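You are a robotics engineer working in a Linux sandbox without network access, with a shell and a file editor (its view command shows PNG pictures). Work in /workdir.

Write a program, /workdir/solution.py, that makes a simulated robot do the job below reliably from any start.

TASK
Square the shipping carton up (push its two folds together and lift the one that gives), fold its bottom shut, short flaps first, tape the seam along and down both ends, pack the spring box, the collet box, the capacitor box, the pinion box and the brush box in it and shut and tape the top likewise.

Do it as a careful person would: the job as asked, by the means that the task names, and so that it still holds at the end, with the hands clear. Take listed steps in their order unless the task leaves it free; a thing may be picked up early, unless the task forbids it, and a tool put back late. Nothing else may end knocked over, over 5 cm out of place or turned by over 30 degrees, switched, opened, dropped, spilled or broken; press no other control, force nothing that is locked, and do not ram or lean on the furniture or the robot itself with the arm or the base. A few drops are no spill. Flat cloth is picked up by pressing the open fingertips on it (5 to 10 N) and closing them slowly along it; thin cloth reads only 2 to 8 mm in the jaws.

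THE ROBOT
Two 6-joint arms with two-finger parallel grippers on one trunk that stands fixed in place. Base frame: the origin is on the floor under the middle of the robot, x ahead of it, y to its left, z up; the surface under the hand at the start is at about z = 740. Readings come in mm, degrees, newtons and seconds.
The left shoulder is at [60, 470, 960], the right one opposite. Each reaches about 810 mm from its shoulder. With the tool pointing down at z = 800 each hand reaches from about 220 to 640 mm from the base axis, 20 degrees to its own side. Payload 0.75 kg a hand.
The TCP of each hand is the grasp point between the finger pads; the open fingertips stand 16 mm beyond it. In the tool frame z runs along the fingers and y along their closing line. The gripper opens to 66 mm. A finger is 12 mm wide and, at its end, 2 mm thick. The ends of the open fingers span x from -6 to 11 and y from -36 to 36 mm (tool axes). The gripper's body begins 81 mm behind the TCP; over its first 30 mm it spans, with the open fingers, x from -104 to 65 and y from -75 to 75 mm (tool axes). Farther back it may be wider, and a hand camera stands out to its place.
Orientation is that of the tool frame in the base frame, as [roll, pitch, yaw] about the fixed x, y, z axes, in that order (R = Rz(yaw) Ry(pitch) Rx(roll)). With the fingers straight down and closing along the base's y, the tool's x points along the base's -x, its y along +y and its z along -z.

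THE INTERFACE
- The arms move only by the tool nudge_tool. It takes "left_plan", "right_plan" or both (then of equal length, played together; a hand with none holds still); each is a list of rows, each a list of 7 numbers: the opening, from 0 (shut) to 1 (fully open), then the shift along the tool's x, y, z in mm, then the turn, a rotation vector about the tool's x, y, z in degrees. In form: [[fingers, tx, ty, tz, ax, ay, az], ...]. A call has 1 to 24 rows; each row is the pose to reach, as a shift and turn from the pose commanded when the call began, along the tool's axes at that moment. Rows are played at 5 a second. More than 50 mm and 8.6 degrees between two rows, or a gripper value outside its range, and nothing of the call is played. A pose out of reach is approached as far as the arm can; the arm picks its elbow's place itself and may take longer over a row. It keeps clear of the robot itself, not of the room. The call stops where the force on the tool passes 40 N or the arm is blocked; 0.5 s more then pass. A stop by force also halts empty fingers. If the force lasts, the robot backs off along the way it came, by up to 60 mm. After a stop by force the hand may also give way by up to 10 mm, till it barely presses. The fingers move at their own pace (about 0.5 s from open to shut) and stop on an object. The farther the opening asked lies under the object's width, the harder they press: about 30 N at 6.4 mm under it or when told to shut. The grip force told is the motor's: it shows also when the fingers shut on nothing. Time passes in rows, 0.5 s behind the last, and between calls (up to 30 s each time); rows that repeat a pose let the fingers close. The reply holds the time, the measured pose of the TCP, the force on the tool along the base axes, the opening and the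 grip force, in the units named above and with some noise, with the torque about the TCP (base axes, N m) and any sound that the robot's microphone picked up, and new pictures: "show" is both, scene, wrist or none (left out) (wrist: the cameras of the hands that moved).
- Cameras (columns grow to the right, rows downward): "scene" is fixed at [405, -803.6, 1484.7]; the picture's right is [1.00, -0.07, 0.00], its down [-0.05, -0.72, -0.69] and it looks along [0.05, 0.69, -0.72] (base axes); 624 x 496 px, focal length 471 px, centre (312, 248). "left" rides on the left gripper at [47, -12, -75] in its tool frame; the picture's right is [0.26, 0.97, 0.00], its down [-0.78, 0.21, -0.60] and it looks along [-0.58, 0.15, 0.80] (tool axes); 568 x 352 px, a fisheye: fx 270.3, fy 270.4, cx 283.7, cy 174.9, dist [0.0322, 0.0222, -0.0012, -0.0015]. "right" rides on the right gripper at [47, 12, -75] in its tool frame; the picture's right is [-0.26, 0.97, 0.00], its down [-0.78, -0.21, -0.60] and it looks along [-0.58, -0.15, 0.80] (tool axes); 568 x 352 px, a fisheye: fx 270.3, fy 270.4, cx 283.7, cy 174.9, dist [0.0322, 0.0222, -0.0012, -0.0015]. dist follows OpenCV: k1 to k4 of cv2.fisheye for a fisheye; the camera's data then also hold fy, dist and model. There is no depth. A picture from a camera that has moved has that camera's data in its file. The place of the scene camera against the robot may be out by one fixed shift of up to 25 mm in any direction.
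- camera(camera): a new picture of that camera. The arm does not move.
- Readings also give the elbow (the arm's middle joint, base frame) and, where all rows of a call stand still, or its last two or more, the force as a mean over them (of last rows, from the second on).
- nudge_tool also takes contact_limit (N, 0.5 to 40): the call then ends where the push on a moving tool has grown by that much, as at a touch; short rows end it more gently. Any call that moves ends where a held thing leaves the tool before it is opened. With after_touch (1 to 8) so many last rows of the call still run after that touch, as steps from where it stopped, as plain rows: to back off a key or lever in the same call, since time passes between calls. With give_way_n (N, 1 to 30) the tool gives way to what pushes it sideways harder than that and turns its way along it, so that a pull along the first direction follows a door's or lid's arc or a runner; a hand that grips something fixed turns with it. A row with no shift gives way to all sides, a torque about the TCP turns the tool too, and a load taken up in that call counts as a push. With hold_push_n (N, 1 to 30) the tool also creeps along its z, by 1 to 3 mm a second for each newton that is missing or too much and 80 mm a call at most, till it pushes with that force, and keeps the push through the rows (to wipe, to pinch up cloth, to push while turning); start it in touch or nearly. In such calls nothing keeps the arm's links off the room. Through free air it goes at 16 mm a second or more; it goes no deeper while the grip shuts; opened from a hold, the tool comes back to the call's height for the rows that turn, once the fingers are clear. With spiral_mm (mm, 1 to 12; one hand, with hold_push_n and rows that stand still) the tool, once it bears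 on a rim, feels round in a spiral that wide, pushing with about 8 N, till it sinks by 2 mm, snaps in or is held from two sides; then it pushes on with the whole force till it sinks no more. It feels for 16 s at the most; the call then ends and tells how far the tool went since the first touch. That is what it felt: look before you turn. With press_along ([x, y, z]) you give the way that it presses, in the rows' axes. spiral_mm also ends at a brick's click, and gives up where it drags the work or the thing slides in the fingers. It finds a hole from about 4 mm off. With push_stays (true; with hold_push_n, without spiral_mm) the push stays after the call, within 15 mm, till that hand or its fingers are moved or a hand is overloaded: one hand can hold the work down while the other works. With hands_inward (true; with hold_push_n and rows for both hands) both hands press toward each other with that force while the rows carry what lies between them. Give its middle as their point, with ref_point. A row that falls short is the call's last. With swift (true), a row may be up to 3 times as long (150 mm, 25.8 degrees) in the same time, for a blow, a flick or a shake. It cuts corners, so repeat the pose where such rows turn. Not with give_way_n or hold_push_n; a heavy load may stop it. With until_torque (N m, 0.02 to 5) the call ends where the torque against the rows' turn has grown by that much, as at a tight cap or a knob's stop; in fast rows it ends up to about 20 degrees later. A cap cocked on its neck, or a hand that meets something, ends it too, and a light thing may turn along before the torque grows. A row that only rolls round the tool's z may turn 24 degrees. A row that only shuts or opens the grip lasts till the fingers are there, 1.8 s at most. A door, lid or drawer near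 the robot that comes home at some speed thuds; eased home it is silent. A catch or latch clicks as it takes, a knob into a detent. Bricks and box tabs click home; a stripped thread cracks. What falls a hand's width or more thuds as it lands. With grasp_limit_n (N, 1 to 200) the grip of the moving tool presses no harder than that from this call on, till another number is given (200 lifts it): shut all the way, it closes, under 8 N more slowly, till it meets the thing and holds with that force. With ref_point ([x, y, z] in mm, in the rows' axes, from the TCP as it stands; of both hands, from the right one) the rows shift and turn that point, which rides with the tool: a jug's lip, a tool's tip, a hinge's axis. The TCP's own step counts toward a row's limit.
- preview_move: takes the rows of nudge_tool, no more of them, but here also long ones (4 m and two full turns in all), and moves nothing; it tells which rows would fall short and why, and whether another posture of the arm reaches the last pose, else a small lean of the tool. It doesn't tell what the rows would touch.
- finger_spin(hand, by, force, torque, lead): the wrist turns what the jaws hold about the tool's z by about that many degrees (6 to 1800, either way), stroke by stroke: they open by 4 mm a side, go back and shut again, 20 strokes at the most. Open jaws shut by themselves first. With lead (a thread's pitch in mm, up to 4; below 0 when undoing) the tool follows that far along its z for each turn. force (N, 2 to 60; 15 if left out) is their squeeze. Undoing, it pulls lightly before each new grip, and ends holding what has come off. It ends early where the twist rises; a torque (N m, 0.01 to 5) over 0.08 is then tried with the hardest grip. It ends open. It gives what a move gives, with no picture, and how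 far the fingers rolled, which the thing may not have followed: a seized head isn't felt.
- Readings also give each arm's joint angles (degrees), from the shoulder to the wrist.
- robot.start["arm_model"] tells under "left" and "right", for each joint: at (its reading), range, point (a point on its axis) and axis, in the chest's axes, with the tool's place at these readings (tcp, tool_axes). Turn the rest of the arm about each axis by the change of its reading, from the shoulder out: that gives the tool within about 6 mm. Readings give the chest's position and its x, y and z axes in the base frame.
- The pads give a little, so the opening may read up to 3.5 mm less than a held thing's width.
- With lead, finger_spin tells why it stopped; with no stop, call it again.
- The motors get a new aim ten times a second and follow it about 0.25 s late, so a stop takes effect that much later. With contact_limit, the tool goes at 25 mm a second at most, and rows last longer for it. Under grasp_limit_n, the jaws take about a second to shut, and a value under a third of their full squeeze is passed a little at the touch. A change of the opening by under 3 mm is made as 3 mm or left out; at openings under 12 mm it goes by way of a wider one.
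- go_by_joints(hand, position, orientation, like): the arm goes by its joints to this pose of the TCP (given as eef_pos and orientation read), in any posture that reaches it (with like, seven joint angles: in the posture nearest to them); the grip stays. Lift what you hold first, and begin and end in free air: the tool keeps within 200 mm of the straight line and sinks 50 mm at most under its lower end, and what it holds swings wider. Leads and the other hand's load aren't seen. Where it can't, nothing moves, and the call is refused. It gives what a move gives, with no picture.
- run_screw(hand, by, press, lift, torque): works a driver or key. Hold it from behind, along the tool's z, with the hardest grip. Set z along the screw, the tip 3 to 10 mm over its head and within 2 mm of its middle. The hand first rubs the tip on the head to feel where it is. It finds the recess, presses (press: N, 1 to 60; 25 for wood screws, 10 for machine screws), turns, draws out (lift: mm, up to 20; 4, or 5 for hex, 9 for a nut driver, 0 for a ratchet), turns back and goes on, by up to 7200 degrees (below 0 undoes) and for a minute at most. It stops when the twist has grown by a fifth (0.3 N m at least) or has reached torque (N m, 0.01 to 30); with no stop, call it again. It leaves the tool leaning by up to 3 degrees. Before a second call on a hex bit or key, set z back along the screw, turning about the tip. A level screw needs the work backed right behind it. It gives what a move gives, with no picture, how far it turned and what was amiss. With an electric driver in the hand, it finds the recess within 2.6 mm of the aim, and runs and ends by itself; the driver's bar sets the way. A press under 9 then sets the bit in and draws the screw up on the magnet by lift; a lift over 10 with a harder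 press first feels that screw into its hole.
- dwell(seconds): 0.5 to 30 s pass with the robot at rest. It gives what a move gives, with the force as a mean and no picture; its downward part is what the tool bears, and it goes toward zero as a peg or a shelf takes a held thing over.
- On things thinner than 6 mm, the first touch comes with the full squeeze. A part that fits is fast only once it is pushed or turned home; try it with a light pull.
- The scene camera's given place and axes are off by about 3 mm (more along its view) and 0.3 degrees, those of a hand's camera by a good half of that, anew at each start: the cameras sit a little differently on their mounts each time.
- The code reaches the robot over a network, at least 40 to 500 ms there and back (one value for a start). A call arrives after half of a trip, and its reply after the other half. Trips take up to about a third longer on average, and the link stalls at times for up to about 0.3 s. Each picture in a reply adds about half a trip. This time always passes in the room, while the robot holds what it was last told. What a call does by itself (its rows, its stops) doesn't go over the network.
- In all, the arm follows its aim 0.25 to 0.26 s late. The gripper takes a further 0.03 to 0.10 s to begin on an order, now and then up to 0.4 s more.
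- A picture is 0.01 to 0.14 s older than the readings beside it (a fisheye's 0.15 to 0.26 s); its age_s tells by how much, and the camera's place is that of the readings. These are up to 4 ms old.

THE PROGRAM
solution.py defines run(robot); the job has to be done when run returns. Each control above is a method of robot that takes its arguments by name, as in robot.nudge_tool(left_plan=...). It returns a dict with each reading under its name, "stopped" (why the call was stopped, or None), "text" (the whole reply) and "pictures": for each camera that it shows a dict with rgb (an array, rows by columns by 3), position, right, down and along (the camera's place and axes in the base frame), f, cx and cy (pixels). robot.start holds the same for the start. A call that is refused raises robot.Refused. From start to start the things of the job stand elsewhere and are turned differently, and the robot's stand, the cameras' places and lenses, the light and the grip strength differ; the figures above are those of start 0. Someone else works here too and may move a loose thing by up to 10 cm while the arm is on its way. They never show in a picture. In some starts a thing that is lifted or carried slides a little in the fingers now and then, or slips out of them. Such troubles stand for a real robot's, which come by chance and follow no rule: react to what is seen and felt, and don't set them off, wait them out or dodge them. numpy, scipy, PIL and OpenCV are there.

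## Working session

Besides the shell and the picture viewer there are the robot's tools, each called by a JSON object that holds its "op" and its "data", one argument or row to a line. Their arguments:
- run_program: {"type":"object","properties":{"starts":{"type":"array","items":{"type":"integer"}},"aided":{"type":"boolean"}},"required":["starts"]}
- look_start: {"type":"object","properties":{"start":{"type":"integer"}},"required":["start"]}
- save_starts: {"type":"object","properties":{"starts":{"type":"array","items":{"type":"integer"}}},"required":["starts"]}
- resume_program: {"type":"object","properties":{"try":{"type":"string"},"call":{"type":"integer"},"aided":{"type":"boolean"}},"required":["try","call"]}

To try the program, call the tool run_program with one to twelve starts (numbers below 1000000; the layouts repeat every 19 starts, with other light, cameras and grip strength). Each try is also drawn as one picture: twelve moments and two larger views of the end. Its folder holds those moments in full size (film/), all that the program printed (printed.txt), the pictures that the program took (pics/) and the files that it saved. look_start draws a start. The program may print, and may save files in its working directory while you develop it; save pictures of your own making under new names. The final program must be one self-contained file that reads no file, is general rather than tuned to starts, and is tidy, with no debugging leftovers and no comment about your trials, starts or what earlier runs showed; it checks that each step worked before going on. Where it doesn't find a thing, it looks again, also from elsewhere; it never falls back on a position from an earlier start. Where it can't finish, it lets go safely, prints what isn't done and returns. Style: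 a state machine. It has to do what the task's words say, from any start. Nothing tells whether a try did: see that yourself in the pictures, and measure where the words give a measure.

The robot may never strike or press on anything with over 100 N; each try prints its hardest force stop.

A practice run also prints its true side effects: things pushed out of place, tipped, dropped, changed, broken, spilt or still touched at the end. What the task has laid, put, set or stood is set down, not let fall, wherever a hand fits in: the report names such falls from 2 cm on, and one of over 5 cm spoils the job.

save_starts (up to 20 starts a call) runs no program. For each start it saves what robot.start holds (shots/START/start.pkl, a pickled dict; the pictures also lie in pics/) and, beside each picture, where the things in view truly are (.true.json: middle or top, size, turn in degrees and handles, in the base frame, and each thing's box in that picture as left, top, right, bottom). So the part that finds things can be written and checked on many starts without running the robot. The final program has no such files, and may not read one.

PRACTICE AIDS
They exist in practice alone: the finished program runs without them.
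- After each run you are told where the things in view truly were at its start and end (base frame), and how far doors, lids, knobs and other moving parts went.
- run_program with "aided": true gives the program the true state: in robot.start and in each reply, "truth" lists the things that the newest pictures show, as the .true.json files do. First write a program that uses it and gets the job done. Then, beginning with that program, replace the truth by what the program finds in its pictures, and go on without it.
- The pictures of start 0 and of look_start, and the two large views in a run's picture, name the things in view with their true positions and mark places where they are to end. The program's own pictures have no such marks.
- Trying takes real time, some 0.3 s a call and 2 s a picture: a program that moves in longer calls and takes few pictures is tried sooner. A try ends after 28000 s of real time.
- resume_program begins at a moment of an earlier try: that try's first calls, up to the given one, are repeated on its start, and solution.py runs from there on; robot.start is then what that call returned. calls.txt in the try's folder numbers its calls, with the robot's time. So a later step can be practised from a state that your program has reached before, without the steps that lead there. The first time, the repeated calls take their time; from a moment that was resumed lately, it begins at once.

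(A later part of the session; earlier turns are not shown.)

```bash
cd /workdir; sed -n 1,450p src/40_job.py
```

```text
# ---------------------------------------------------------------- the job

def pinch(flap, along, height, lean, facing):
    """The hand that takes a flap by its faces, leaning in the flap's plane."""
    return flap @ Pose(np.array([along, 0, height]), axes(-Z * cos(lean) - X * sin(lean), facing * X))


def leaning(place, toward, lean, front=-Z):
    """The hand whose wrist leans from the vertical toward a level direction, with its camera toward `front`."""
    return Pose(place, axes(-Z * cos(lean) - toward * sin(lean), front))


def peering(place, target, roll=0.0):
    """The hand whose camera looks at a target from a place."""
    sight = unit(np.subtract(target, place))
    attitude = axes(sight, -sight * [1, 1, 0]) @ turn(Z, roll) @ turn(Y, 22)
    return Pose(place + attitude @ [-47, 0, 91], attitude)


def astray(thing, other, distance, angle):
    return norm(thing.pose.p - other.pose.p) > distance or thing.pose.angle_to(other.pose) > angle


class Job:
    """The state machine. A state does one step; `decide` names the next from what has been seen and felt since."""

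    WORK, WORK_YAW = np.array([445.0, -160.0]), -45.0
    PARKED = np.array([-25, -45, 120, 0, 85, 0.0])
    TRIES = {"clear": 14, "pack": 8, "seek": 8, "place": 7}

    def __init__(self, robot):
        self.rig = Rig(robot)
        self.left, self.right = self.rig.arms
        self.sides = {self.left: -1, self.right: 1}
        self.eyes = Eyes(self.rig)
        self.rig.obstacles = lambda: self.clutter() + (self.carton.blocks() if self.carton else [])
        self.carton, self.guesses, self.places = None, [], []
        self.gun = self.gun_home = self.gun_hold = None
        self.boxes, self.packed, self.held = {}, set(), None
        self.taped, self.fresh_tape, self.seam_shift = 0, False, np.zeros(3)
        self.tries = Counter()

    def run(self):
        while state := self.decide():
            name = state.__name__
            self.tries[name] += 1
            if self.tries[name] > self.TRIES.get(name, 5):
                return self.give_up(name)
            self.note(state)
            try:
                state()
            except (Setback, self.rig.robot.Refused) as setback:
                print(f"{name}: {setback}")
                self.retreat()
        self.park(*self.rig.arms)
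        print("The carton is packed, shut and taped.")

    def decide(self):
        if self.carton is None:
            return self.survey
        if self.held:
            return self.put_back
        if self.gun_hold is not None:
            return self.tape if not self.guesses and self.next_step() == self.tape else self.put_gun
        if self.guesses:
            return self.inspect
        if self.gun is None or len(self.boxes) + len(self.packed) < len(BOXES):
            return self.seek
        step = self.next_step()
        return self.take_gun if step == self.tape or astray(self.gun, self.gun_home, 35, 20) else step

    def next_step(self):
        """What the carton needs next."""
        carton = self.carton
        short, long = min(carton.bends[0:4:2]), min(carton.bends[1:4:2])
        if self.taped == 2:
            return None
        if carton.lying and carton.shear < 14:
            if any(map(self.in_the_way, self.boxes.items())):
                return self.clear
            return self.slide if carton.shear < 6 and astray(carton, self.at_opening(), 22, 7) else self.open_up
        if self.taped == 1 and not carton.has_bottom:
            return self.swing if astray(carton, self.at_turning(), 25, 10) else self.turn_over
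        if self.fresh_tape and long > 80:
            return self.check_tape
        if carton.lying or astray(carton, self.at_work(), 35, 14):
            return self.place
        if carton.shear < 76:
            return self.square_up
        if long > 40:
            return self.tape
        if self.taped and self.boxes:
            return self.splay if max(carton.bends[1:4:2]) > -35 else self.pack
        if short > 80 or max(carton.bends[1:4:2]) > 25:
            return self.fold_long
        return self.crease_short if short < 18 else self.fold_short

    def retreat(self):
        """Stops pushing, lets go of the carton and lifts the hands out of touch; notes a load that is gone."""
        rig = self.rig
        laden = [arm for arm in rig.arms if len(arm.cargo)]
        low = [arm for arm in rig.arms if arm.pose.p[2] < TABLE + 230 and arm not in laden]
        if low:
            with suppress(Setback, rig.robot.Refused):
                rig.move({arm: arm.pose for arm in low})
                rig.jaws({arm: min((arm.opening + 14) / 66, 1) for arm in low})
                rig.move({arm: [arm.pose.back(30), arm.pose.back(30) + 110 * Z] for arm in low}, step=15)
        for arm in laden:
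            with suppress(Setback, rig.robot.Refused):
                rig.move({arm: arm.pose + np.clip(TABLE + 330 - arm.pose.p[2], 0, 110) * Z}, step=15)
            if arm.opening < 12:
                if self.gun_hold is not None:
                    self.gun = None
                    self.hold_gun(None)
                self.held, arm.cargo = None, np.zeros((0, 4))

    def give_up(self, name):
        for step in [self.put_back] * bool(self.held) + [self.put_gun] * (self.gun_hold is not None) + [self.retreat]:
            with suppress(Setback, self.rig.robot.Refused):
                step()
        undone = ["the bottom is not shut and taped"] * (self.taped < 1) + [f"the {n} box is not packed" for n in BOXES if n not in self.packed]
        undone += ["the top is not shut and taped"] * (self.taped < 2) or ["the tape gun is not back in its place"]
        print(f"Giving up at '{name}':", "; ".join(undone) + ".")

    def clutter(self, but=None):
        """The loose things on the table."""
        blocks = [box.blocks()[0] for name, box in self.boxes.items() if name != but]
        return blocks + (self.gun.bulk() if self.gun and self.gun_hold is None and but != "gun" else [])

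    def park(self, *arms):
        for arm in arms:
            self.rig.travel(arm, self.PARKED, grip=1.0)

    def at_work(self, yaw=WORK_YAW):
        """The carton standing at the work place."""
        height = Carton.ON_BOTTOM if self.carton.has_bottom else Carton.ON_FLAPS
        return self.carton.moved(upright([*self.WORK, TABLE + height], yaw))

    def at_opening(self):
        """The flat carton at the nearest place where both hands reach its folds, clear of the tape gun."""
        flat = self.carton
        place = np.clip(flat.pose.p, [435, -185, 0], [470, -110, 1000])
        pose = Pose(place, flat.pose.R).turned(Z, np.clip(flat.yaw, -97, -82) - flat.yaw)
        while pose.p[1] < -70 and min(gap(block, pose.at([275, 0, 0])) for block in self.gun.bulk()) < 55:
            pose = pose + 5 * Y
        return flat.moved(pose)

    def at_turning(self):
        return self.carton.moved(self.at_work(-70).pose + 20 * Y)

    # ---- looking

    LOOKOUTS = {"left": [(380, 260, 1100), (400, 150, 1120), (450, 260, 1100), (300, 100, 1150)],
                "right": [(190, -270, 1130), (200, -150, 1150), (150, -400, 1150), (400, -450, 1120)]}
    TOUR = [((380, 260, 1100), (430, 130), (330, -430, 1100), (600, -520)),
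            ((300, 150, 1120), (480, -50), (330, -250, 1150), (445, -160)),
            ((450, 330, 1050), (520, 200), (450, -600, 1080), (600, -450)),
            ((450, 50, 1150), (445, -160), (250, -400, 1080), (450, -450))]
    CALIBRATION = [(400, 150, 1120, 0), (300, 100, 1000, 50), (300, 100, 1000, -50), (430, 60, 1050, 110), (430, 60, 1050, -110)]

    def peer(self, arm, place, target, roll=0.0):
        self.rig.begin(arm, {0: [arm.within_reach(peering(np.array(place, float), target, roll))]}, 1.0)

    def survey(self):
        """Finds the flat carton, and the errors of cameras and arms from how the hands see it."""
        rig, eyes, again = self.rig, self.eyes, self.tries["survey"] - 1
        for arm in rig.arms:
            rig.travel(arm, self.PARKED + [-20 * (again % 3), 0, -15 * (again % 2), 0, 0, 0], grip=1.0)
        scene, = eyes.views("scene")
        eyes.balance([scene], ())
        flat = Carton(upright([460, -220, TABLE + 6.6], -80) @ Pose(np.zeros(3), turn(X, 90)), 2.0, (0.0,) * 8)
        carton, share = eyes.locate([scene], "carton", flat, radius=240, turns=range(-48, 49, 8))
        if share < eyes.FAINT:
            raise Setback("the flat carton is not in sight")
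        eyes.balance([scene], carton.blocks())
        shots = {arm: [] for arm in rig.arms}
        for arm, side in self.sides.items():
            for x, y, z, roll in self.CALIBRATION:
                self.peer(arm, (x, -125 - side * (y + 125), z + 15 * again), carton.pose.p + 50 * Y * (side < 0), roll)
                shots[arm].append((arm.joints, eyes.views(arm.name)[0]))
            self.park(arm)
        if astray(eyes.locate(eyes.views("scene"), "carton", carton)[0], carton, 6, 2):
            raise Setback("the carton has moved")
        self.carton = eyes.calibrate(scene, carton, shots)

    def seek(self):
        """Looks for the tape gun and the boxes whose places are not known, each time from elsewhere."""
        stop = self.TOUR[(self.tries["seek"] - 1) % len(self.TOUR)]
        self.park(*self.rig.arms)
        views = self.eyes.views("scene")
        self.peer(self.left, stop[0], (*stop[1], TABLE))
        self.peer(self.right, stop[2], (*stop[3], TABLE))
        views += self.eyes.views("left", "right")
        if self.gun is None:
            gun, share = self.eyes.find(views, "gun", [Gun(upright([0, 0, TABLE + Gun.ON_SIDE], 0))], self.rig.obstacles())
            if share < self.eyes.FAINT:
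                raise Setback("the tape gun is not in sight")
            self.gun, self.gun_home = gun, self.gun_home or gun
        for name in [name for name in BOXES if name not in self.boxes and name not in self.packed]:
            if self.inside(views, name):
                self.packed.add(name)
                continue
            box, share = self.eyes.find(views, name, Box.shapes(name), self.rig.obstacles())
            if share >= self.eyes.FAINT:
                self.boxes[name] = box
        if len(self.boxes) + len(self.packed) < len(BOXES):
            raise Setback("a box is not in sight")
        if len(self.places) < 100:
            self.places = self.eyes.free_places(views, self.rig.obstacles())
        del self.tries["seek"]

    def inside(self, views, name):
        """Whether the views show a box in the open carton."""
        room = Block(self.carton.pose, np.array([Carton.LENGTH, Carton.WIDTH, Carton.HEIGHT]) / 2)
        return self.carton.has_bottom and not self.carton.lying and any(gap(room, place) < 0 for place in spots(views, name, TABLE + 35))

    def inspect(self):
        """Looks at the carton with all three cameras, from lookouts that leave the scene camera's sight free."""
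        corners = np.array([self.carton.corner(*signs) for signs in itertools.product((1, -1), repeat=2)])
        sight = np.linspace(corners, self.eyes.scene_place, 20).reshape(-1, 3)
        for arm in self.rig.arms:
            def hiding(place):
                balls = arm.balls(arm.ease([peering(np.array(place, float), self.carton.pose.p)])[1])
                return (np.linalg.norm(sight[:, None] - balls[:, :3], axis=2) < balls[:, 3] + 15).any(1).sum()

            places = sorted(self.LOOKOUTS[arm.name], key=hiding)
            self.peer(arm, places[(self.tries["inspect"] - 1) % len(places)], self.carton.pose.p)
        carton, share = self.eyes.carton(self.eyes.views("scene", "left", "right"), self.guesses, self.clutter())
        if share < self.eyes.FAINT:
            raise Setback("the carton is not in sight")
        self.carton, self.guesses = carton, []
        del self.tries["inspect"]

    def confirm(self, *arms):
        """Looks whether the carton is still in its place, just before the hands touch it."""
        views = self.eyes.views("scene", *[arm.name for arm in arms])
        carton, share = self.eyes.locate(views, "carton", self.carton, self.clutter())
        if share >= self.eyes.PLAIN and astray(carton, self.carton, 14, 6):
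            self.carton, self.guesses = carton, [carton]
            raise Setback("the carton has moved")

    def expect(self, *outcomes):
        """Notes how the carton may be after the step that begins now, the intended way first."""
        self.guesses = [*outcomes, self.carton]

    def done(self):
        """Takes the carton to be as intended till it is looked at."""
        self.carton = self.guesses[0]

    def feel_flap(self, *arms):
        if not all(0.8 < arm.opening < 10 for arm in arms):
            raise Setback("the fingers have missed the flap")

    # ---- the boxes

    # The tall boxes stand in the middle, out of the short flaps' way: along, across, the hand's lean and its headings.
    SLOTS = {"collet": (-29, 32, -11, [270]), "capacitor": (31, 33, -11, [270]), "pinion": (0, -39, -10, [0, 180]),
             "spring": (-69, -36, 19, [180]), "brush": (70, -36, 19, [0])}

    def box_grips(self, name, box, packing):
        """The grips that fit a box, the plainer ones first; to pack it, the hand has to lean clear of the short flaps."""
        quarters = [q for q in (0, 2, 1, 3) if box.size[1 - q % 2] <= (box.size[1] if packing else 56)]
        leans = self.SLOTS[name][2:3] if packing else (0, 12, -12, 24, -24, 35, -35)
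        return sorted(itertools.product(quarters, leans, (0, 12, -12)),
                      key=lambda g: abs(g[1]) + 2 * abs(g[2]) + 3 * box.size[1 - g[0] % 2])

    def rate_grip(self, arm, box, grip, blocks):
        """How easily a hand takes a box that lies so among blocks, or sets it down there."""
        hand = box.pose @ box.grip(*grip)
        if arm.slack(hand) < 0:
            return -99.0
        spread = min(box.size[1 - grip[0] % 2] + 24, 66) / 2
        fingers = hand.at([[x * (6 + 0.4 * back), y * (spread + 3 + 0.3 * back), -back]
                           for x in (-1, 0, 1) for y in (-1, 1) for back in (0, 15, 30, 60)])
        room = 3 * min(gap(block, fingers).min() for block in blocks)
        return room if room < 0 else min(room, arm.ease([hand + 70 * Z, hand], blocks)[0], 12)

    def best_grip(self, arm, name, box, packing=False, blocks=None):
        best, blocks = (-99.0, None), blocks or self.clutter(but=name) + self.carton.blocks()
        for grip in self.box_grips(name, box, packing):
            best = max(best, (self.rate_grip(arm, box, grip, blocks), grip), key=lambda pair: pair[0])
            if best[0] >= 12:
                break
        return best

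    def pick(self, arm, name, grip):
        """Takes a box off the table; gives the hand's pose in the box's frame."""
        rig, known = self.rig, self.boxes[name]
        hand, width = known.pose @ known.grip(*grip), known.size[1 - grip[0] % 2]
        rig.begin(arm, {0: [hand.back(85), hand + 28 * Z, hand]}, min((width + 24) / 66, 1))
        del self.boxes[name]
        box, share = self.eyes.locate(self.eyes.views(arm.name), name, known, rig.obstacles(), 42)
        if share < self.eyes.FAINT - 0.1 * self.tries["lost", name] or astray(box, known, 30, 25):
            self.tries["lost", name] += 1
            raise Setback(f"the {name} box is not where it was")
        hand, hold = box.pose @ box.grip(*grip), box.grip(*grip[:2])
        rig.move({arm: hand + 28 * Z})
        rig.settle([arm])
        rig.move({arm: hand}, step=10)
        rig.jaws({arm: 0.0})
        self.note(("picked", name, grip))
        if abs(arm.opening + 1.5 - width) > 5:
            raise Setback(f"the fingers have missed the {name} box")
        self.held, arm.cargo = (arm, name, box, hold), np.array([[*hold.inverse().p, 42]])
        rig.move({arm: hand + 80 * Z}, step=15)
        return hold

    def set_down(self, hand, height):
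        """Lowers the held box till it stands, lets go and rises by a height."""
        rig, arm = self.rig, self.held[0]
        rig.move({arm: hand + 22 * Z}, step=18)
        rig.settle([arm])
        if arm.opening < 12:
            raise Setback("the box has slipped out")
        rig.move({arm: Goal(hand, push=-2 * Z)}, step=6)
        self.note(("down", self.held[1]))
        rig.jaws({arm: (arm.opening + 11) / 66}, 3)
        self.held, arm.cargo = None, np.zeros((0, 4))
        rig.move({arm: hand + height * Z}, step=18)

    def put_back(self, place=None):
        """Sets the held box on the table, by default where it was taken from."""
        arm, name, box, hold = self.held
        box = place or box
        self.rig.begin(arm, {0: [box.pose @ hold + 80 * Z, box.pose @ hold]})
        self.set_down(box.pose @ hold, 45)
        self.rig.move({arm: (box.pose @ hold).back(85)})
        found, share = self.eyes.locate(self.eyes.views(arm.name), name, box, self.rig.obstacles(), 42)
        if share >= self.eyes.FAINT:
            self.boxes[name] = found
        self.park(arm)

    def shift_box(self, name, wish, radius, wanted):
        """Moves a box, by whichever arm can, to the free place nearest to a wished one where it is wanted."""
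        box, blocks = self.boxes[name], self.clutter(but=name) + self.carton.blocks()
        places = [np.r_[place[:2], box.pose.p[2]] for place in self.places if norm(place[:2] - wish) < radius]
        places = [place for place in places if min(gap(block, place) for block in blocks) > norm(box.size[:2]) / 2 + 12]
        places.sort(key=lambda place: norm(place[:2] - wish))
        for arm in self.rig.arms:
            rating, grip = self.best_grip(arm, name, box)
            for place, yaw in itertools.product(places if rating > 0 else [], range(0, 360, 20)):
                moved = box.moved(upright(place, yaw))
                if self.rate_grip(arm, moved, grip[:2], blocks) > 6 and wanted(moved):
                    self.park(self.rig.arms[arm is self.left])
                    self.pick(arm, name, grip)
                    self.put_back(moved)
                    return True
        return False

    def in_the_way(self, item, margin=0):
        """Whether a box lies where the carton or a hand needs room, or could not be fetched later."""
        (name, box), flat = item, self.at_opening()
        opened = Carton(upright([*self.WORK, TABLE + Carton.ON_BOTTOM], self.WORK_YAW), 90.0, (0, -55, 0, -55) + (90,) * 4)
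        zones = [Block(upright([*self.WORK, TABLE], -55), np.array([185.0, 125, 60])),
                 Block(upright(flat.corner(-1, -1), flat.yaw), np.array([85.0, 45, 60])),
                 Block(upright(flat.pose.at([0, 0, 50]), flat.yaw), np.array([195.0, 190, 60])),
                 Block(upright(self.carton.pose.p, self.carton.yaw), np.array([195.0, 135, 60]))]
        outline = box.pose.at(np.array([[1, 1, 0], [1, -1, 0], [-1, 1, 0], [-1, -1, 0]]) * box.size / 2)
        return min(gap(zone, outline).min() for zone in zones) < margin or \
            self.best_grip(self.left, name, box, blocks=opened.blocks())[0] < 1 + margin / 5

    def clear(self):
        """Moves a box that is in the way to the left."""
        boxes = sorted(filter(self.in_the_way, self.boxes.items()), key=lambda item: -item[1].pose.p[1])
        for margin, (name, _) in itertools.product((28, 10), boxes):
            if self.shift_box(name, [420, 260], 330, lambda box: not self.in_the_way((name, box), margin)):
                return
        raise Setback("a box cannot be moved out of the way")

    def pack(self):
        """Packs one box with the right hand, or has the left one pass a box to it."""
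        rig, arm, relay = self.rig, self.right, self.WORK + [-75, 215]
        names = sorted(self.boxes, key=lambda n: norm(self.boxes[n].pose.p[:2] - relay))
        for name in names:
            rating, grip = self.best_grip(arm, name, self.boxes[name], True)
            if rating > 3:
                break
        else:
            for name in names:
                if self.shift_box(name, relay, 70, lambda box: self.best_grip(arm, name, box, True)[0] > 9):
                    return
            raise Setback("no box can be passed to the right hand")
        self.park(self.left)
        height, (along, across, _, facings) = self.boxes[name].size[2], self.SLOTS[name]
        hold = self.pick(arm, name, grip)

        def hand(facing):
            floor = -Carton.ON_BOTTOM + Carton.BOARD * (1 + (abs(along) > 0))
            place = np.array([along, across, floor + height / 2 + 3])
            inward = turn(Y, -7 * np.sign(along)) if facing % 180 else turn(X, 7 * np.sign(across))
            return self.carton.pose @ Pose(place, inward @ turn(Z, facing - 90 * grip[0])) @ hold

        facing = rig.begin(arm, {f: [hand(f) + 190 * Z, hand(f)] for f in facings})
        self.confirm(arm)
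        self.expect()
        rig.move({arm: hand(facing) + 180 * Z})
        rig.settle([arm])
        self.set_down(hand(facing), 180)
        if self.inside(self.eyes.views(arm.name), name):
            self.packed.add(name)
            del self.tries["pack"]

    # ---- the carton

    def slide(self):
        """Drags the flat carton under the fingertips to where it is opened; from afar, first with the right hand alone."""
        rig, carton, target, arms = self.rig, self.carton, self.at_opening(), self.rig.arms
        if norm(carton.pose.at([-130, 0, 30]) - self.left.shoulder) > 715:
            target, arms = carton.moved(Pose(target.pose.p + 12 * Y, carton.pose.R)), [self.right]

        def hand(arm, stage, choice):
            (lean, facing), place = choice, stage.pose.at([130 * self.sides[arm] * (len(arms) - 1), 5, 30])
            return leaning(place, unit((arm.shoulder - place) * [1, 1, 0]), lean, facing * Z)

        choices = list(itertools.product((10, 20, 28, 35), (-1, 1)))
        self.park(*[arm for arm in rig.arms if arm not in arms])
        chosen = {arm: rig.begin(arm, {c: [hand(arm, carton, c) + 70 * Z, hand(arm, carton, c), hand(arm, target, c)] for c in choices},
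                                 0.0 if len(arms) > 1 else 1.0, self.clutter(), enough=15) for arm in arms}
        self.confirm(*arms)
        self.expect(target)
        rig.move({arm: hand(arm, carton, chosen[arm]) + 20 * Z for arm in arms})
        rig.move({arm: Goal(hand(arm, carton, chosen[arm]), push=-5 * Z) for arm in arms}, step=8)
        self.note(list(chosen.values()))
        goals = {arm: hand(arm, target, chosen[arm]) for arm in arms}
        rig.move({arm: Goal(goal, push=2 * unit(goal.p - arm.target.p + 0.1) - 5 * Z) for arm, goal in goals.items()}, step=10)
        self.note("dragged")
        rig.move({arm: [arm.pose + 10 * Z, arm.pose + 70 * Z] for arm in arms}, step=15)
        self.done()

    def open_up(self):
        """Pushes the flat carton's folds together and lifts the right one, between the fingertips, till the short walls stand."""
        rig, left, right, carton = self.rig, self.left, self.right, self.carton
        along, _, front = carton.pose.R.T
        again, raised = self.tries["open_up"] - 1, max(carton.shear, 2)
        openings = {left: 3.0, right: 14.0 - 3 * (again % 2)}

        def nail(arm, place):
            """The hand whose inner fingertip is at a place."""
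            outward = self.sides[arm] * along
            return leaning(place + (openings[arm] / 2 + 2) * (outward * cos(30) - Z * sin(30)), outward, 30, front)

        def squeeze(poses, force, weight):
            return {arm: Goal(pose, push=-force * self.sides[arm] * along - weight * (arm is left or raised < 4) * Z)
                    for arm, pose in poses.items()}

        def span():
            return along @ (right.pose.p - left.pose.p)
```

```bash
cd /workdir; sed -n 451,900p src/40_job.py
```

```text
        folds = {arm: carton.corner(side, side) for arm, side in self.sides.items()}
        folds[left][2] = TABLE + (openings[left] + 4) * sin(30)
        starts = {arm: nail(arm, folds[arm] + 12 * side * along) for arm, side in self.sides.items()}
        for arm, start in starts.items():
            rig.begin(arm, {0: [start + 70 * Z, start]}, openings[arm] / 66)
        self.confirm(left, right)
        self.expect(*[carton.sheared(shear).settled() for shear in (62, 45, 30, 16)])
        rig.move({arm: start + 20 * Z for arm, start in starts.items()})
        rig.settle(rig.arms)
        rig.move(squeeze(starts, 0, 8), step=8)
        self.note(("down", round(span())))
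        level, shut = right.pose.p[2] - starts[right].p[2], span() - 24
        touches = {arm: arm.pose - 12 * side * along for arm, side in self.sides.items()}
        for force in (6, 9):
            rig.move(squeeze(touches, force, 4), step=6)
            touches = {arm: arm.pose for arm in rig.arms}
            self.note(("touch", round(span() - shut)))
        hinge = touches[left].p + (Carton.LENGTH + 3) * along
        hinge += front * (front @ (touches[right].p - hinge)) + (TABLE + Carton.BOARD + level - hinge[2]) * Z

        def cage(angle, force, lean=30, opening=24, weight=0):
            fold = hinge + Carton.WIDTH * (along * cos(angle) + Z * sin(angle))
            place = fold + (Carton.BOARD - opening / 2 * sin(lean)) * Z - 0.3 * opening * along
            return Goal(leaning(place, along, lean, front), opening / 66, -force * along - weight * Z)

        def stop(force):
            return Goal(touches[left], push=0.8 * force * along - 6 * Z)

        if span() < shut - 30:
            raise Setback("the fingertips do not bear on both folds")
        hardest, low = 19 + 2 * again, max(raised, 11)
        rig.move({left: [stop(12), stop(hardest)], right: [cage(low, force, 30, openings[right]) for force in (12, hardest)]}, step=6)
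        self.note(("pushed", round(span() - shut)))
        rig.move({left: [stop(14), stop(9), stop(5)], right: [cage(20, 14, 30, 16), cage(30, 9, 30, 20), cage(45, 4, 35)]}, step=8)
        self.note(("45", round(span() - shut)))
        if span() > shut - 44:
            rig.move({left: stop(6), right: [cage(20, 6), cage(5, 4)]}, step=10)
            raise Setback("the folds do not give")
        rig.move({left: stop(3), right: [cage(angle, 3, lean, weight=2) for angle, lean in ((62, 40), (78, 45), (95, 45))]}, step=10)
        self.note("95")
        rig.wait(10)
        free = cage(74, 0, 45).pose + 5 * Z
        rig.move({left: stop(1), right: [cage(85, 0, 45), free, free + 85 * along]}, step=10)
        self.note("let go")
        rig.move({left: [touches[left] - 15 * along + 5 * Z, touches[left] - 25 * along + 90 * Z], right: free + 90 * along + 50 * Z}, step=20)
        self.done()

    def place(self):
        """Brings the carton to the work place, standing."""
        if self.carton.lying or min(self.carton.bends[1:4:2]) < 35:
            self.carry(self.at_work(self.WORK_YAW - 10 * (self.carton.shear < 60)))
        else:
            self.shove(self.at_work())

    def carry(self, target):
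        """Moves the carton by a flap to where the target stands; by a flap that leans, or with a load, it stays on the table."""
        rig, arm, carton, lying = self.rig, self.right, self.carton, self.carton.lying
        flaps = [Carton.LEFT] if lying else [Carton.RIGHT, Carton.LEFT] + [Carton.FAR, Carton.NEAR] * carton.has_bottom
        ways = {}
        for flap, dip, lean, along, facing in itertools.product([flap for flap in flaps if carton.bends[flap] < 35], (25, 35, 45) if lying else (0,),
                                                                (0, -20, 20, -40), (-55,) if lying else (0, -45, 45), (1, -1)):
            hold = pinch(carton.flap(flap), along, 35, lean, facing).turned(carton.flap(flap).R[:, 0], -dip) - 0.3 * dip * Z
            goal = pinch(target.flap(flap), along, 35, lean, facing)
            height = goal.p[2] + (65 if lying else 20 * (abs(carton.bends[flap]) < 25 and not self.packed))
            ways[flap, dip, lean, along, facing] = [hold.back(80), hold, hold + (height - hold.p[2]) * Z,
                                                    goal + (height - goal.p[2]) * Z, goal, goal.back(75)]
        self.park(self.left)
        choice = rig.begin(arm, ways, 1.0)
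        self.confirm(arm)
        self.expect(target)
        self.note(choice)
        _, hold, raised, above, goal, after = ways[choice]
        rig.move({arm: hold}, step=15)
        self.note("around")
        rig.move({arm: Goal(hold + 2.2 * choice[1] * Z, 0.0)}, step=18)
        rig.jaws({arm: 0.0}, 2)
        self.note("pinched")
        self.feel_flap(arm)
        rig.move({arm: [raised, above, goal.toward(above, 0.2)]}, step=18, sweep=5)
        self.note("carried")
        rig.move({arm: Goal(goal, push=-3 * Z)}, step=5)
        rig.jaws({arm: 0.5})
        rig.move({arm: after}, step=20)
        self.done()

    def square_up(self):
        """Shears the standing carton by its long flaps far past square, so that it springs back to square."""
        rig, carton = self.rig, self.carton
        flaps = {self.left: Carton.RIGHT, self.right: Carton.LEFT}
        leans = {self.left: (38, 44, 50), self.right: (15, 8, 0)}
        along = Carton.LENGTH / 2 - np.clip(32 / np.tan(np.radians(min(carton.shear, 80))), 52, 78)
        square = self.at_work().bent(range(4), 0.0)._replace(shear=88.0)
        lifted = square.moved(square.pose + 15 * Z)

        def hand(arm, stage, lean, facing):
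            return pinch(stage.flap(flaps[arm]), along, 45, lean, facing)

        def goals(stages, force=0.0):
            apart = [unit(hand(self.right, stage, 0, 1).p - hand(self.left, stage, 0, 1).p) for stage in stages]
            return {arm: [Goal(hand(arm, stage, *choice), push=-force * self.sides[arm] * way) for stage, way in zip(stages, apart)]
                    for arm, choice in choices.items()}

        stages = [carton, carton.moved(carton.pose + 12 * Z)] + [lifted.sheared(shear) for shear in (60, 90, 115, 139)]
        choices = {arm: rig.begin(arm, {c: [hand(arm, carton, *c) + 70 * Z] + [hand(arm, stage, *c) for stage in stages]
                                        for c in itertools.product(leans[arm], (1, -1))}, 0.55) for arm in flaps}
        self.note(list(choices.values()))
        self.confirm(*flaps)
        self.expect(square)
        rig.move(goals(stages[:1]), step=15)
        rig.settle(rig.arms)
        rig.jaws({arm: 0.0 for arm in flaps}, 5)
        self.note("pinched")
        self.feel_flap(*flaps)
        rig.move(goals(stages[1:4], 2), step=10)
        self.note("90")
        rig.move(goals(stages[4:], 5), step=10)
        self.note("138")
        rig.wait(14)
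        self.note("held")
        rig.move(goals([lifted.sheared(112), lifted, square]), step=12)
        self.note("down")
        rig.jaws({arm: 0.5 for arm in flaps})
        rig.move({arm: arm.target.back(35) + 50 * Z for arm in flaps}, step=15)
        self.done()

    def crease_short(self):
        """Bends a short flap inward by pinching it and rolling the hand about its crease."""
        rig, arm, carton = self.rig, self.right, self.carton
        flap = Carton.NEAR if carton.bends[Carton.NEAR] < 18 else Carton.FAR

        def hand(bend, along, lean, facing):
            return pinch(carton.flap(flap, bend), along, 40, lean, facing)

        start = carton.bends[flap]
        choices = itertools.product((0, -12, 12, -24, 24), (0, -8, 8, -16, 16), (1, -1))
        self.park(self.left)
        choice = rig.begin(arm, {c: [hand(start, *c).back(80), hand(start, *c), hand(55, *c)] for c in choices}, 0.7,
                           avoid=[carton.blocks()[4 + long] for long in (Carton.LEFT, Carton.RIGHT)])
        self.note(choice)
        self.confirm(arm)
        self.expect(carton.bent([flap], 30.0))
        rig.move({arm: hand(start, *choice)}, step=20)
        rig.jaws({arm: 0.0}, 5)
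        self.feel_flap(arm)
        rig.move({arm: [Goal(hand(bend, *choice), push=-10 * Z) for bend in np.linspace(start, 55, 5)]}, sweep=4)
        self.note("rolled")
        rig.wait(8)
        rig.move({arm: [hand(55, *choice), hand(31, *choice)]}, sweep=4)
        rig.jaws({arm: 0.35}, 3)
        rig.move({arm: [hand(31, *choice).back(60), hand(31, *choice).back(60) + 50 * Z]}, step=20)
        self.done()

    def fold_short(self):
        """Pushes both short flaps deep into the carton, so that they spring back to level; any higher, they jam the long ones."""
        rig, carton = self.rig, self.carton
        flaps = {self.left: Carton.NEAR, self.right: Carton.FAR}
        leans = {50: 42, 80: 45, 95: 48, 110: 48, 125: 42, 137: 33, 146: 24}

        def finger(arm, bend, radius, force):
            """The hand leans so far that its body stays beyond the ends of the long flaps."""
            flap, lean = carton.flap(flaps[arm], bend), np.interp(bend, list(leans), list(leans.values()))
            return Goal(leaning(flap.at([0, 8, radius]), carton.wall(flaps[arm]).R[:, 1], lean), 0.0, -force * flap.R[:, 1])

        for arm in flaps:
            rig.begin(arm, {0: [finger(arm, -5, 110, 0).pose, finger(arm, 146, 52, 0).pose]}, 0.0)
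        self.confirm(*flaps)
        self.expect(carton.bent(flaps.values(), 87.0))
        rig.move({arm: finger(arm, 10, 56, 0) for arm in flaps})
        rig.settle(rig.arms, 3)
        rig.move({arm: [finger(arm, bend, 52, bend / 14) for bend in leans] for arm in flaps}, step=8, sweep=4)
        self.note("deep")
        rig.wait(17)
        rig.move({arm: [finger(arm, *step) for step in ((128, 52, 3), (100, 50, 0), (60, 52, 0), (0, 130, 0))] for arm in flaps}, step=14)
        self.done()

    def long_finger(self, arm, bend, radius, force, slant, face=1):
        """A shut hand that pushes at the outer (face 1) or inner (-1) face of the long flap on its side."""
        carton, side = self.carton, -self.sides[arm]
        flap = carton.flap(Carton.LEFT if side > 0 else Carton.RIGHT, bend)
        along, across, _ = carton.pose.R.T
        lengthwise, outward = slant
        tool = -unit(Z + along * np.tan(np.radians(lengthwise)) + side * across * np.tan(np.radians(outward)))
        place, normal = flap.at([0, 4 * face, radius]), face * flap.R[:, 1]
        if face > 0 > bend:
            place, normal = flap.at([0, 4, Carton.FLAP]) - (Carton.FLAP - radius) * Z, side * across
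        return Goal(Pose(place - 25 * along, axes(tool, -side * along)), 0.0, -force * normal)

    SLANTS = {("left", 1): [(-42, 38), (-48, 40), (-53, 42)], ("right", 1): [(15, 32), (25, 35), (35, 35)],
              ("left", -1): [(-38, 0), (-45, 0), (-52, 0)], ("right", -1): [(30, 5), (20, 5)]}

    def push_long(self, face, final):
        """Pushes both long flaps to a bend, from which they spring back. A flap that is shut already is held down first."""
        rig, carton = self.rig, self.carton
        starts = {self.left: carton.bends[Carton.LEFT], self.right: carton.bends[Carton.RIGHT]}
        holding = [arm for arm in starts if starts[arm] > 40 and face > 0]

        def beside(arm, slant):
            touch = self.long_finger(arm, starts[arm], 58, 1, slant, face)
            return touch.pose - 20 * touch.push

        def pushing(arm, bend):
            if arm in holding:
                return self.long_finger(arm, 90, 62, 16, slants[arm])
            gone = max(face * (bend - starts[arm]), 0)
            return self.long_finger(arm, starts[arm] + face * gone, 62, np.interp(gone, [0, 20, 70, 90], [2, 5, 6, 9]), slants[arm], face)

        slants = {arm: rig.begin(arm, {slant: [beside(arm, slant) + 75 * Z, beside(arm, slant), self.long_finger(arm, final, 58, 0, slant, face).pose]
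                                       for slant in self.SLANTS[arm.name, face]}, 0.0, enough=10) for arm in starts}
        self.note(list(slants.values()))
        self.confirm(*starts)
        self.expect(carton.bent([Carton.LEFT, Carton.RIGHT], 0.59 * final))
        rig.move({arm: beside(arm, slants[arm]) for arm in starts})
        rig.settle(rig.arms, 3)
        for arm in holding:
            rig.move({arm: [self.long_finger(arm, 70, 60, 4, slants[arm]), pushing(arm, 90)]}, step=8)
        bends = np.arange(final, face * min(face * start for start in starts.values()), -14 * face)[::-1]
        rig.insist([{arm: pushing(arm, bend) for arm in starts} for bend in bends], 6)
        rig.wait(12)
        rig.move({arm: [self.long_finger(arm, face * bend, radius, 0, slants[arm], face) for bend, radius in ((62, 55), (33, 58), (10, 125))]
                  for arm in starts}, step=12)
        self.done()

    def splay(self):
        """Spreads the long flaps so that a hand fits in."""
        self.push_long(-1, -95.0)

    def fold_long(self):
        """Pushes the long flaps down; they spring back to a gable."""
        self.push_long(1, 90.0)

    def shove(self, target):
        """Slides the shut carton over the table, caged at two opposite corners between open fingers."""
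        rig, carton = self.rig, self.carton

        def hand(arm, stage, choice, away=0.0):
            side, (lean, facing) = self.sides[arm], choice
            outward = side * stage.pose.R @ heading(-45)
            place = stage.corner(side, -side) + (away - 23) * outward + 12 * Z
            return Goal(leaning(place, outward, lean, facing * Z), 1.0, -2.5 * outward * (away == 0))

        stages = [(carton, 22), (carton, 0), (target, 0), (target, 25)]
        choices = list(itertools.product((40, 32, 25, 48), (-1, 1)))
        chosen = {arm: rig.begin(arm, {c: [hand(arm, carton, c, 22).pose + 70 * Z] + [hand(arm, s, c, away).pose for s, away in stages]
                                       for c in choices}, 1.0, self.clutter(), enough=15) for arm in rig.arms}
        self.note(list(chosen.values()))
        self.confirm(*rig.arms)
        self.expect(target)
        for stage, away in stages:
            rig.move({arm: hand(arm, stage, chosen[arm], away) for arm in rig.arms}, step=8, sweep=3)
            self.note(away)
        rig.move({arm: arm.target + 80 * Z for arm in rig.arms})
        self.done()

    def swing(self):
        """Turns the carton so that both hands reach its ends."""
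        self.shove(self.at_turning())

    def turn_over(self):
        """Squeezes the carton's ends between both hands and lays it on its side, the open flaps toward the robot."""
        rig, carton, pivot = self.rig, self.carton, np.array([0, -25.0, 2])
        lying = carton.pose @ Pose(np.zeros(3), turn(X, -90))
        lying = lying + (TABLE + Carton.WIDTH / 2 + Carton.BOARD - lying.p[2]) * Z + 20 * carton.pose.R[:, 1]
        start, end = carton.pose.at(pivot), lying.at(pivot)
        stages = [(start, 0), (start + 45 * Z, 0), (start + 45 * Z, 45), (end + 30 * Z, 90), (end + 2 * Z, 90)]

        def hand(arm, stage, choice, away=0.0):
            """Fingertips grip a wall only while they stand nearly square to it."""
            (place, roll), (dip, swing, facing) = stage, choice
            outward = self.sides[arm] * carton.pose.R[:, 0]
            pose = leaning(place + (Carton.LENGTH / 2 + Carton.BOARD + 1 + away) * outward, turn(Z, -swing) @ outward, 90 - dip)
            return pose.rolled(facing + self.sides[arm] * roll)

        def way(arm, choice):
            touch = hand(arm, stages[0], choice, 22)
            return [touch + 100 * Z, touch] + [hand(arm, stage, choice) for stage in stages]

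        def goals(stages, force, away=0.0):
            return {arm: [Goal(hand(arm, stage, chosen[arm], away), push=-force * side * carton.pose.R[:, 0]) for stage in stages]
                    for arm, side in self.sides.items()}

        choices = [(*slant, facing) for slant in ((8, 0), (8, 8), (13, 0), (13, 8)) for facing in range(-180, 180, 45)]
        chosen = {arm: rig.begin(arm, {c: way(arm, c) for c in choices}, 0.0, self.clutter(), enough=15) for arm in rig.arms}
        self.note(list(chosen.values()))
        self.confirm(*rig.arms)
        self.expect(Carton(lying @ Pose(np.zeros(3), turn(X, 180)), 180 - carton.shear, (0.0,) * 4 + (90.0,) * 4))
        rig.move(goals(stages[:1], 0, 22))
        rig.settle(rig.arms)
        rig.move(goals(stages[:1], 0), step=6)
        rig.move(goals(stages[:1], 11), step=6)
        self.note("squeezed")
        for stage in stages[1:]:
            rig.move(goals([stage], 11), step=10, sweep=5)
            self.note(stage[1:])
        rig.move(goals(stages[-1:], 0, 25), step=6)
        rig.move({arm: arm.target + 120 * Z for arm in rig.arms})
        self.done()

    # ---- the tape

    def hold_gun(self, hold):
        """Notes how the hand lies in the gun's frame, or that it has let go."""
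        arm, self.gun_hold = self.right, hold
        if hold is None:
            arm.load, arm.contact, arm.cargo = None, np.zeros(3), np.zeros((0, 4))
        else:
            arm.load, arm.contact = (Gun.WEIGHT, hold.local([20, 0, 0])), hold.local(Gun.ROLLER)
            arm.cargo = np.column_stack([hold.local(Gun.BALLS[:, :3]), Gun.BALLS[:, 3]])

    def take_gun(self):
        """Takes the tape gun by its handle; it tips in the jaws till the handle rests against the hand."""
        rig, arm, known = self.rig, self.right, self.gun
        hand = known.pose @ Gun.grip(72)
        rig.begin(arm, {0: [hand.back(100), hand, hand + 190 * Z]}, 1.0)
        gun, share = self.eyes.refine(self.eyes.views("right", "scene"), "gun", known, self.clutter(but="gun"), (20, 14, 10, 7, 5, 3))
        self.gun = None
        if share < self.eyes.FAINT - 0.1 * self.tries["lost", "gun"] or astray(gun, known, 20, 10):
            self.tries["lost", "gun"] += 1
            self.gun_home = self.gun_home if astray(known, self.gun_home, 35, 20) else None
            raise Setback("the tape gun is not where it was")
        hand = gun.pose @ Gun.grip(72)
        rig.move({arm: hand.back(50)})
        rig.settle([arm])
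        rig.move({arm: hand}, step=12)
        rig.settle([arm])
        rig.jaws({arm: 0.0}, 5)
        self.note("gripped")
        if not 16 < arm.opening < 28:
            raise Setback("the fingers have missed the tape gun's handle")
        self.hold_gun(Gun.grip(34))
        rig.move({arm: hand + 190 * Z}, step=10)

    def roller(self, place, lean, push=NO_PUSH):
        """The goal that brings the gun's roller to a place in the lid's frame."""
        lid = self.carton.lid
        attitude = lid.R @ axes(-Y, X * sin(lean) - Z * cos(lean))
        gun = Pose(lid.at(place + self.seam_shift) - attitude @ Gun.ROLLER, attitude)
        return Goal(gun @ self.gun_hold, 0.0, lid.R @ push)

    def land(self, place, normal, lean, force):
        """Sets the roller on a face with a force, and notes where the face is felt."""
        rig, arm = self.rig, self.right
        rig.move({arm: self.roller(place + 20 * normal, lean)}, step=12)
        rig.settle([arm])
        rig.move({arm: self.roller(place + 3 * normal, lean)}, step=5)
        for _ in range(4):
            rig.move({arm: self.roller(place, lean, -force * normal)}, step=5)
            short = (arm.pose.at(arm.contact) - arm.target.at(arm.contact)) @ self.carton.lid.R @ normal
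            self.seam_shift += short * normal
            if abs(short) < 2.5:
                return

    def stroke(self, start, end, normal, lean, overrun=0):
        """Rolls tape on between two places on a face; where the tape is not heard to run, it tries beside that."""
        rig, arm = self.rig, self.right
        places = np.linspace(start, end, int(norm(np.subtract(end, start)) / 40) + 2) + Gun.ROLLER_RADIUS * normal
        onward, done, middle = unit(places[1] - places[0]), 0, self.seam_shift[1]
        self.seam_shift = middle * Y
        for aside, force in ((0, 7), (0, 9), (14, 8), (-14, 8)):
            self.seam_shift[1], done = middle + aside, max(done - 1, 0)
            self.land(places[done], normal, lean, force)
            self.note("pressed")
            for place in places[done + 1:]:
                rips = rig.rips
                rig.move({arm: self.roller(place, lean, onward - force * normal)}, step=5)
                self.note("rolled")
                if rig.rips == rips:
                    break
                done += 1
            else:
                place = place + overrun * onward
                rig.move({arm: self.roller(place, lean, onward - force * normal)}, step=5)
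                self.note("overrun")
            rig.move({arm: self.roller(place + 20 * normal, lean)}, step=8)
            if done == len(places) - 1:
                return
        raise Setback("the tape does not take")

    def tape(self):
        """Rolls one strip up the far end, along the seam and down the near end, while the left hand holds the flaps."""
        rig, left, right, lid = self.rig, self.left, self.right, self.carton.lid
        end, self.seam_shift = Carton.LENGTH / 2 + Carton.BOARD, np.zeros(3)
        way = [self.roller(*goal) for goal in (([end + 40, 0, 75], 8), ([end + 30, 0, -55], 8), ([0, 0, 12], 12),
                                               ([-end, 0, 12], 12), ([-end - 30, 0, -55], 55))]
        rig.begin(right, {0: [goal.pose for goal in way]})
        self.peer(left, (400, 100, 1080), right.pose.at(right.contact / 2))
        views = self.eyes.views("scene", "left")
        hold, share = self.eyes.held_gun(views, self.gun_hold, self.carton.blocks())
        if share >= self.eyes.FAINT:
            self.hold_gun(hold)
        press = leaning(lid.at([-65, 0, 0]), lid.R @ heading(150), 45)
        rig.begin(left, {0: [press + 95 * Z, press]}, 1.0)
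        self.confirm(left)
        self.expect(self.carton.bent(range(4), 90.0))
        self.fresh_tape = True
        rig.move({left: [press + 55 * Z, Goal(press + 35 * Z, push=-7 * Z), Goal(press, push=-20 * Z)]}, step=8)
        self.note("held")
        if abs(left.pose.p[2] - press.p[2] - 5) > 15:
            raise Setback("the flaps do not lie flat under the hand")
        self.stroke([end, 0, -46], [end, 0, -18], X, 8, overrun=24)
        rig.move({right: self.roller([end + 25, 0, 32], 10)}, step=12)
        self.stroke([end - 10, 0, 0], [5, 0, 0], Z, 12)
        aside = leaning(lid.at([-10, 58, 0]), lid.R @ heading(135), 45)
        rig.move({left: [Goal(press + 25 * Z), Goal(aside + 25 * Z, 0.0), Goal(aside, push=-16 * Z)]}, step=12)
        self.note("aside")
        self.stroke([20, 0, 0], [18 - end, 0, 0], Z, 12, overrun=20)
        rig.move({right: self.roller([-end - 38, 0, 32], 55)}, step=12, sweep=4)
        self.stroke([-end, 0, -8], [-end, 0, -34], -X, 55, overrun=8)
        self.land(np.array([-end - Gun.ROLLER_RADIUS, 0, -20]), -X, 55, 7)
        rig.move({right: self.roller([-end - Gun.ROLLER_RADIUS, 0, 15], 55, 7 * X)}, step=5)
        self.note("corner")
        rig.move({right: [self.roller([-end - 50, 0, 25], 50), self.roller([-end - 90, 0, 60], 30)]}, step=12)
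        self.note("cut")
        rig.move({left: aside + 100 * Z})
        self.done()
        self.park(left)

    def put_gun(self):
        """Lays the tape gun down where it was found."""
        rig, arm = self.rig, self.right
        down = self.gun_home.pose @ Gun.grip(72)
        rig.begin(arm, {0: [down + 190 * Z, down]})
        rig.move({arm: down + 3 * Z}, step=8)
        self.note("down")
        self.hold_gun(None)
        self.gun = self.gun_home
        rig.move({arm: down}, step=5)
        rig.jaws({arm: 0.8})
        rig.move({arm: down.back(110)}, step=15)
        gun, share = self.eyes.locate(self.eyes.views("right", "scene"), "gun", self.gun_home, self.clutter(but="gun"), 56)
        self.gun = gun if share >= self.eyes.FAINT else None

    def check_tape(self):
        """Looks whether the tape runs all along the seam and down both ends."""
        lid = self.carton.lid
        self.peer(self.left, lid.at([-300, 90, 200]), lid.at([-80, 0, 0]))
        self.peer(self.right, lid.at([270, -130, 220]), lid.at([80, 0, 0]))
        whole = self.eyes.tape_is_whole(self.eyes.views("scene", "left", "right"), self.carton)
        self.fresh_tape = False
        if not whole:
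            raise Setback("the tape is not whole")
        self.carton, self.taped = self.carton.bent(range(4), 90.0), self.taped + 1
        self.tries.clear()

    def note(self, what):
        pass


def run(robot):
    Job(robot).run()
```

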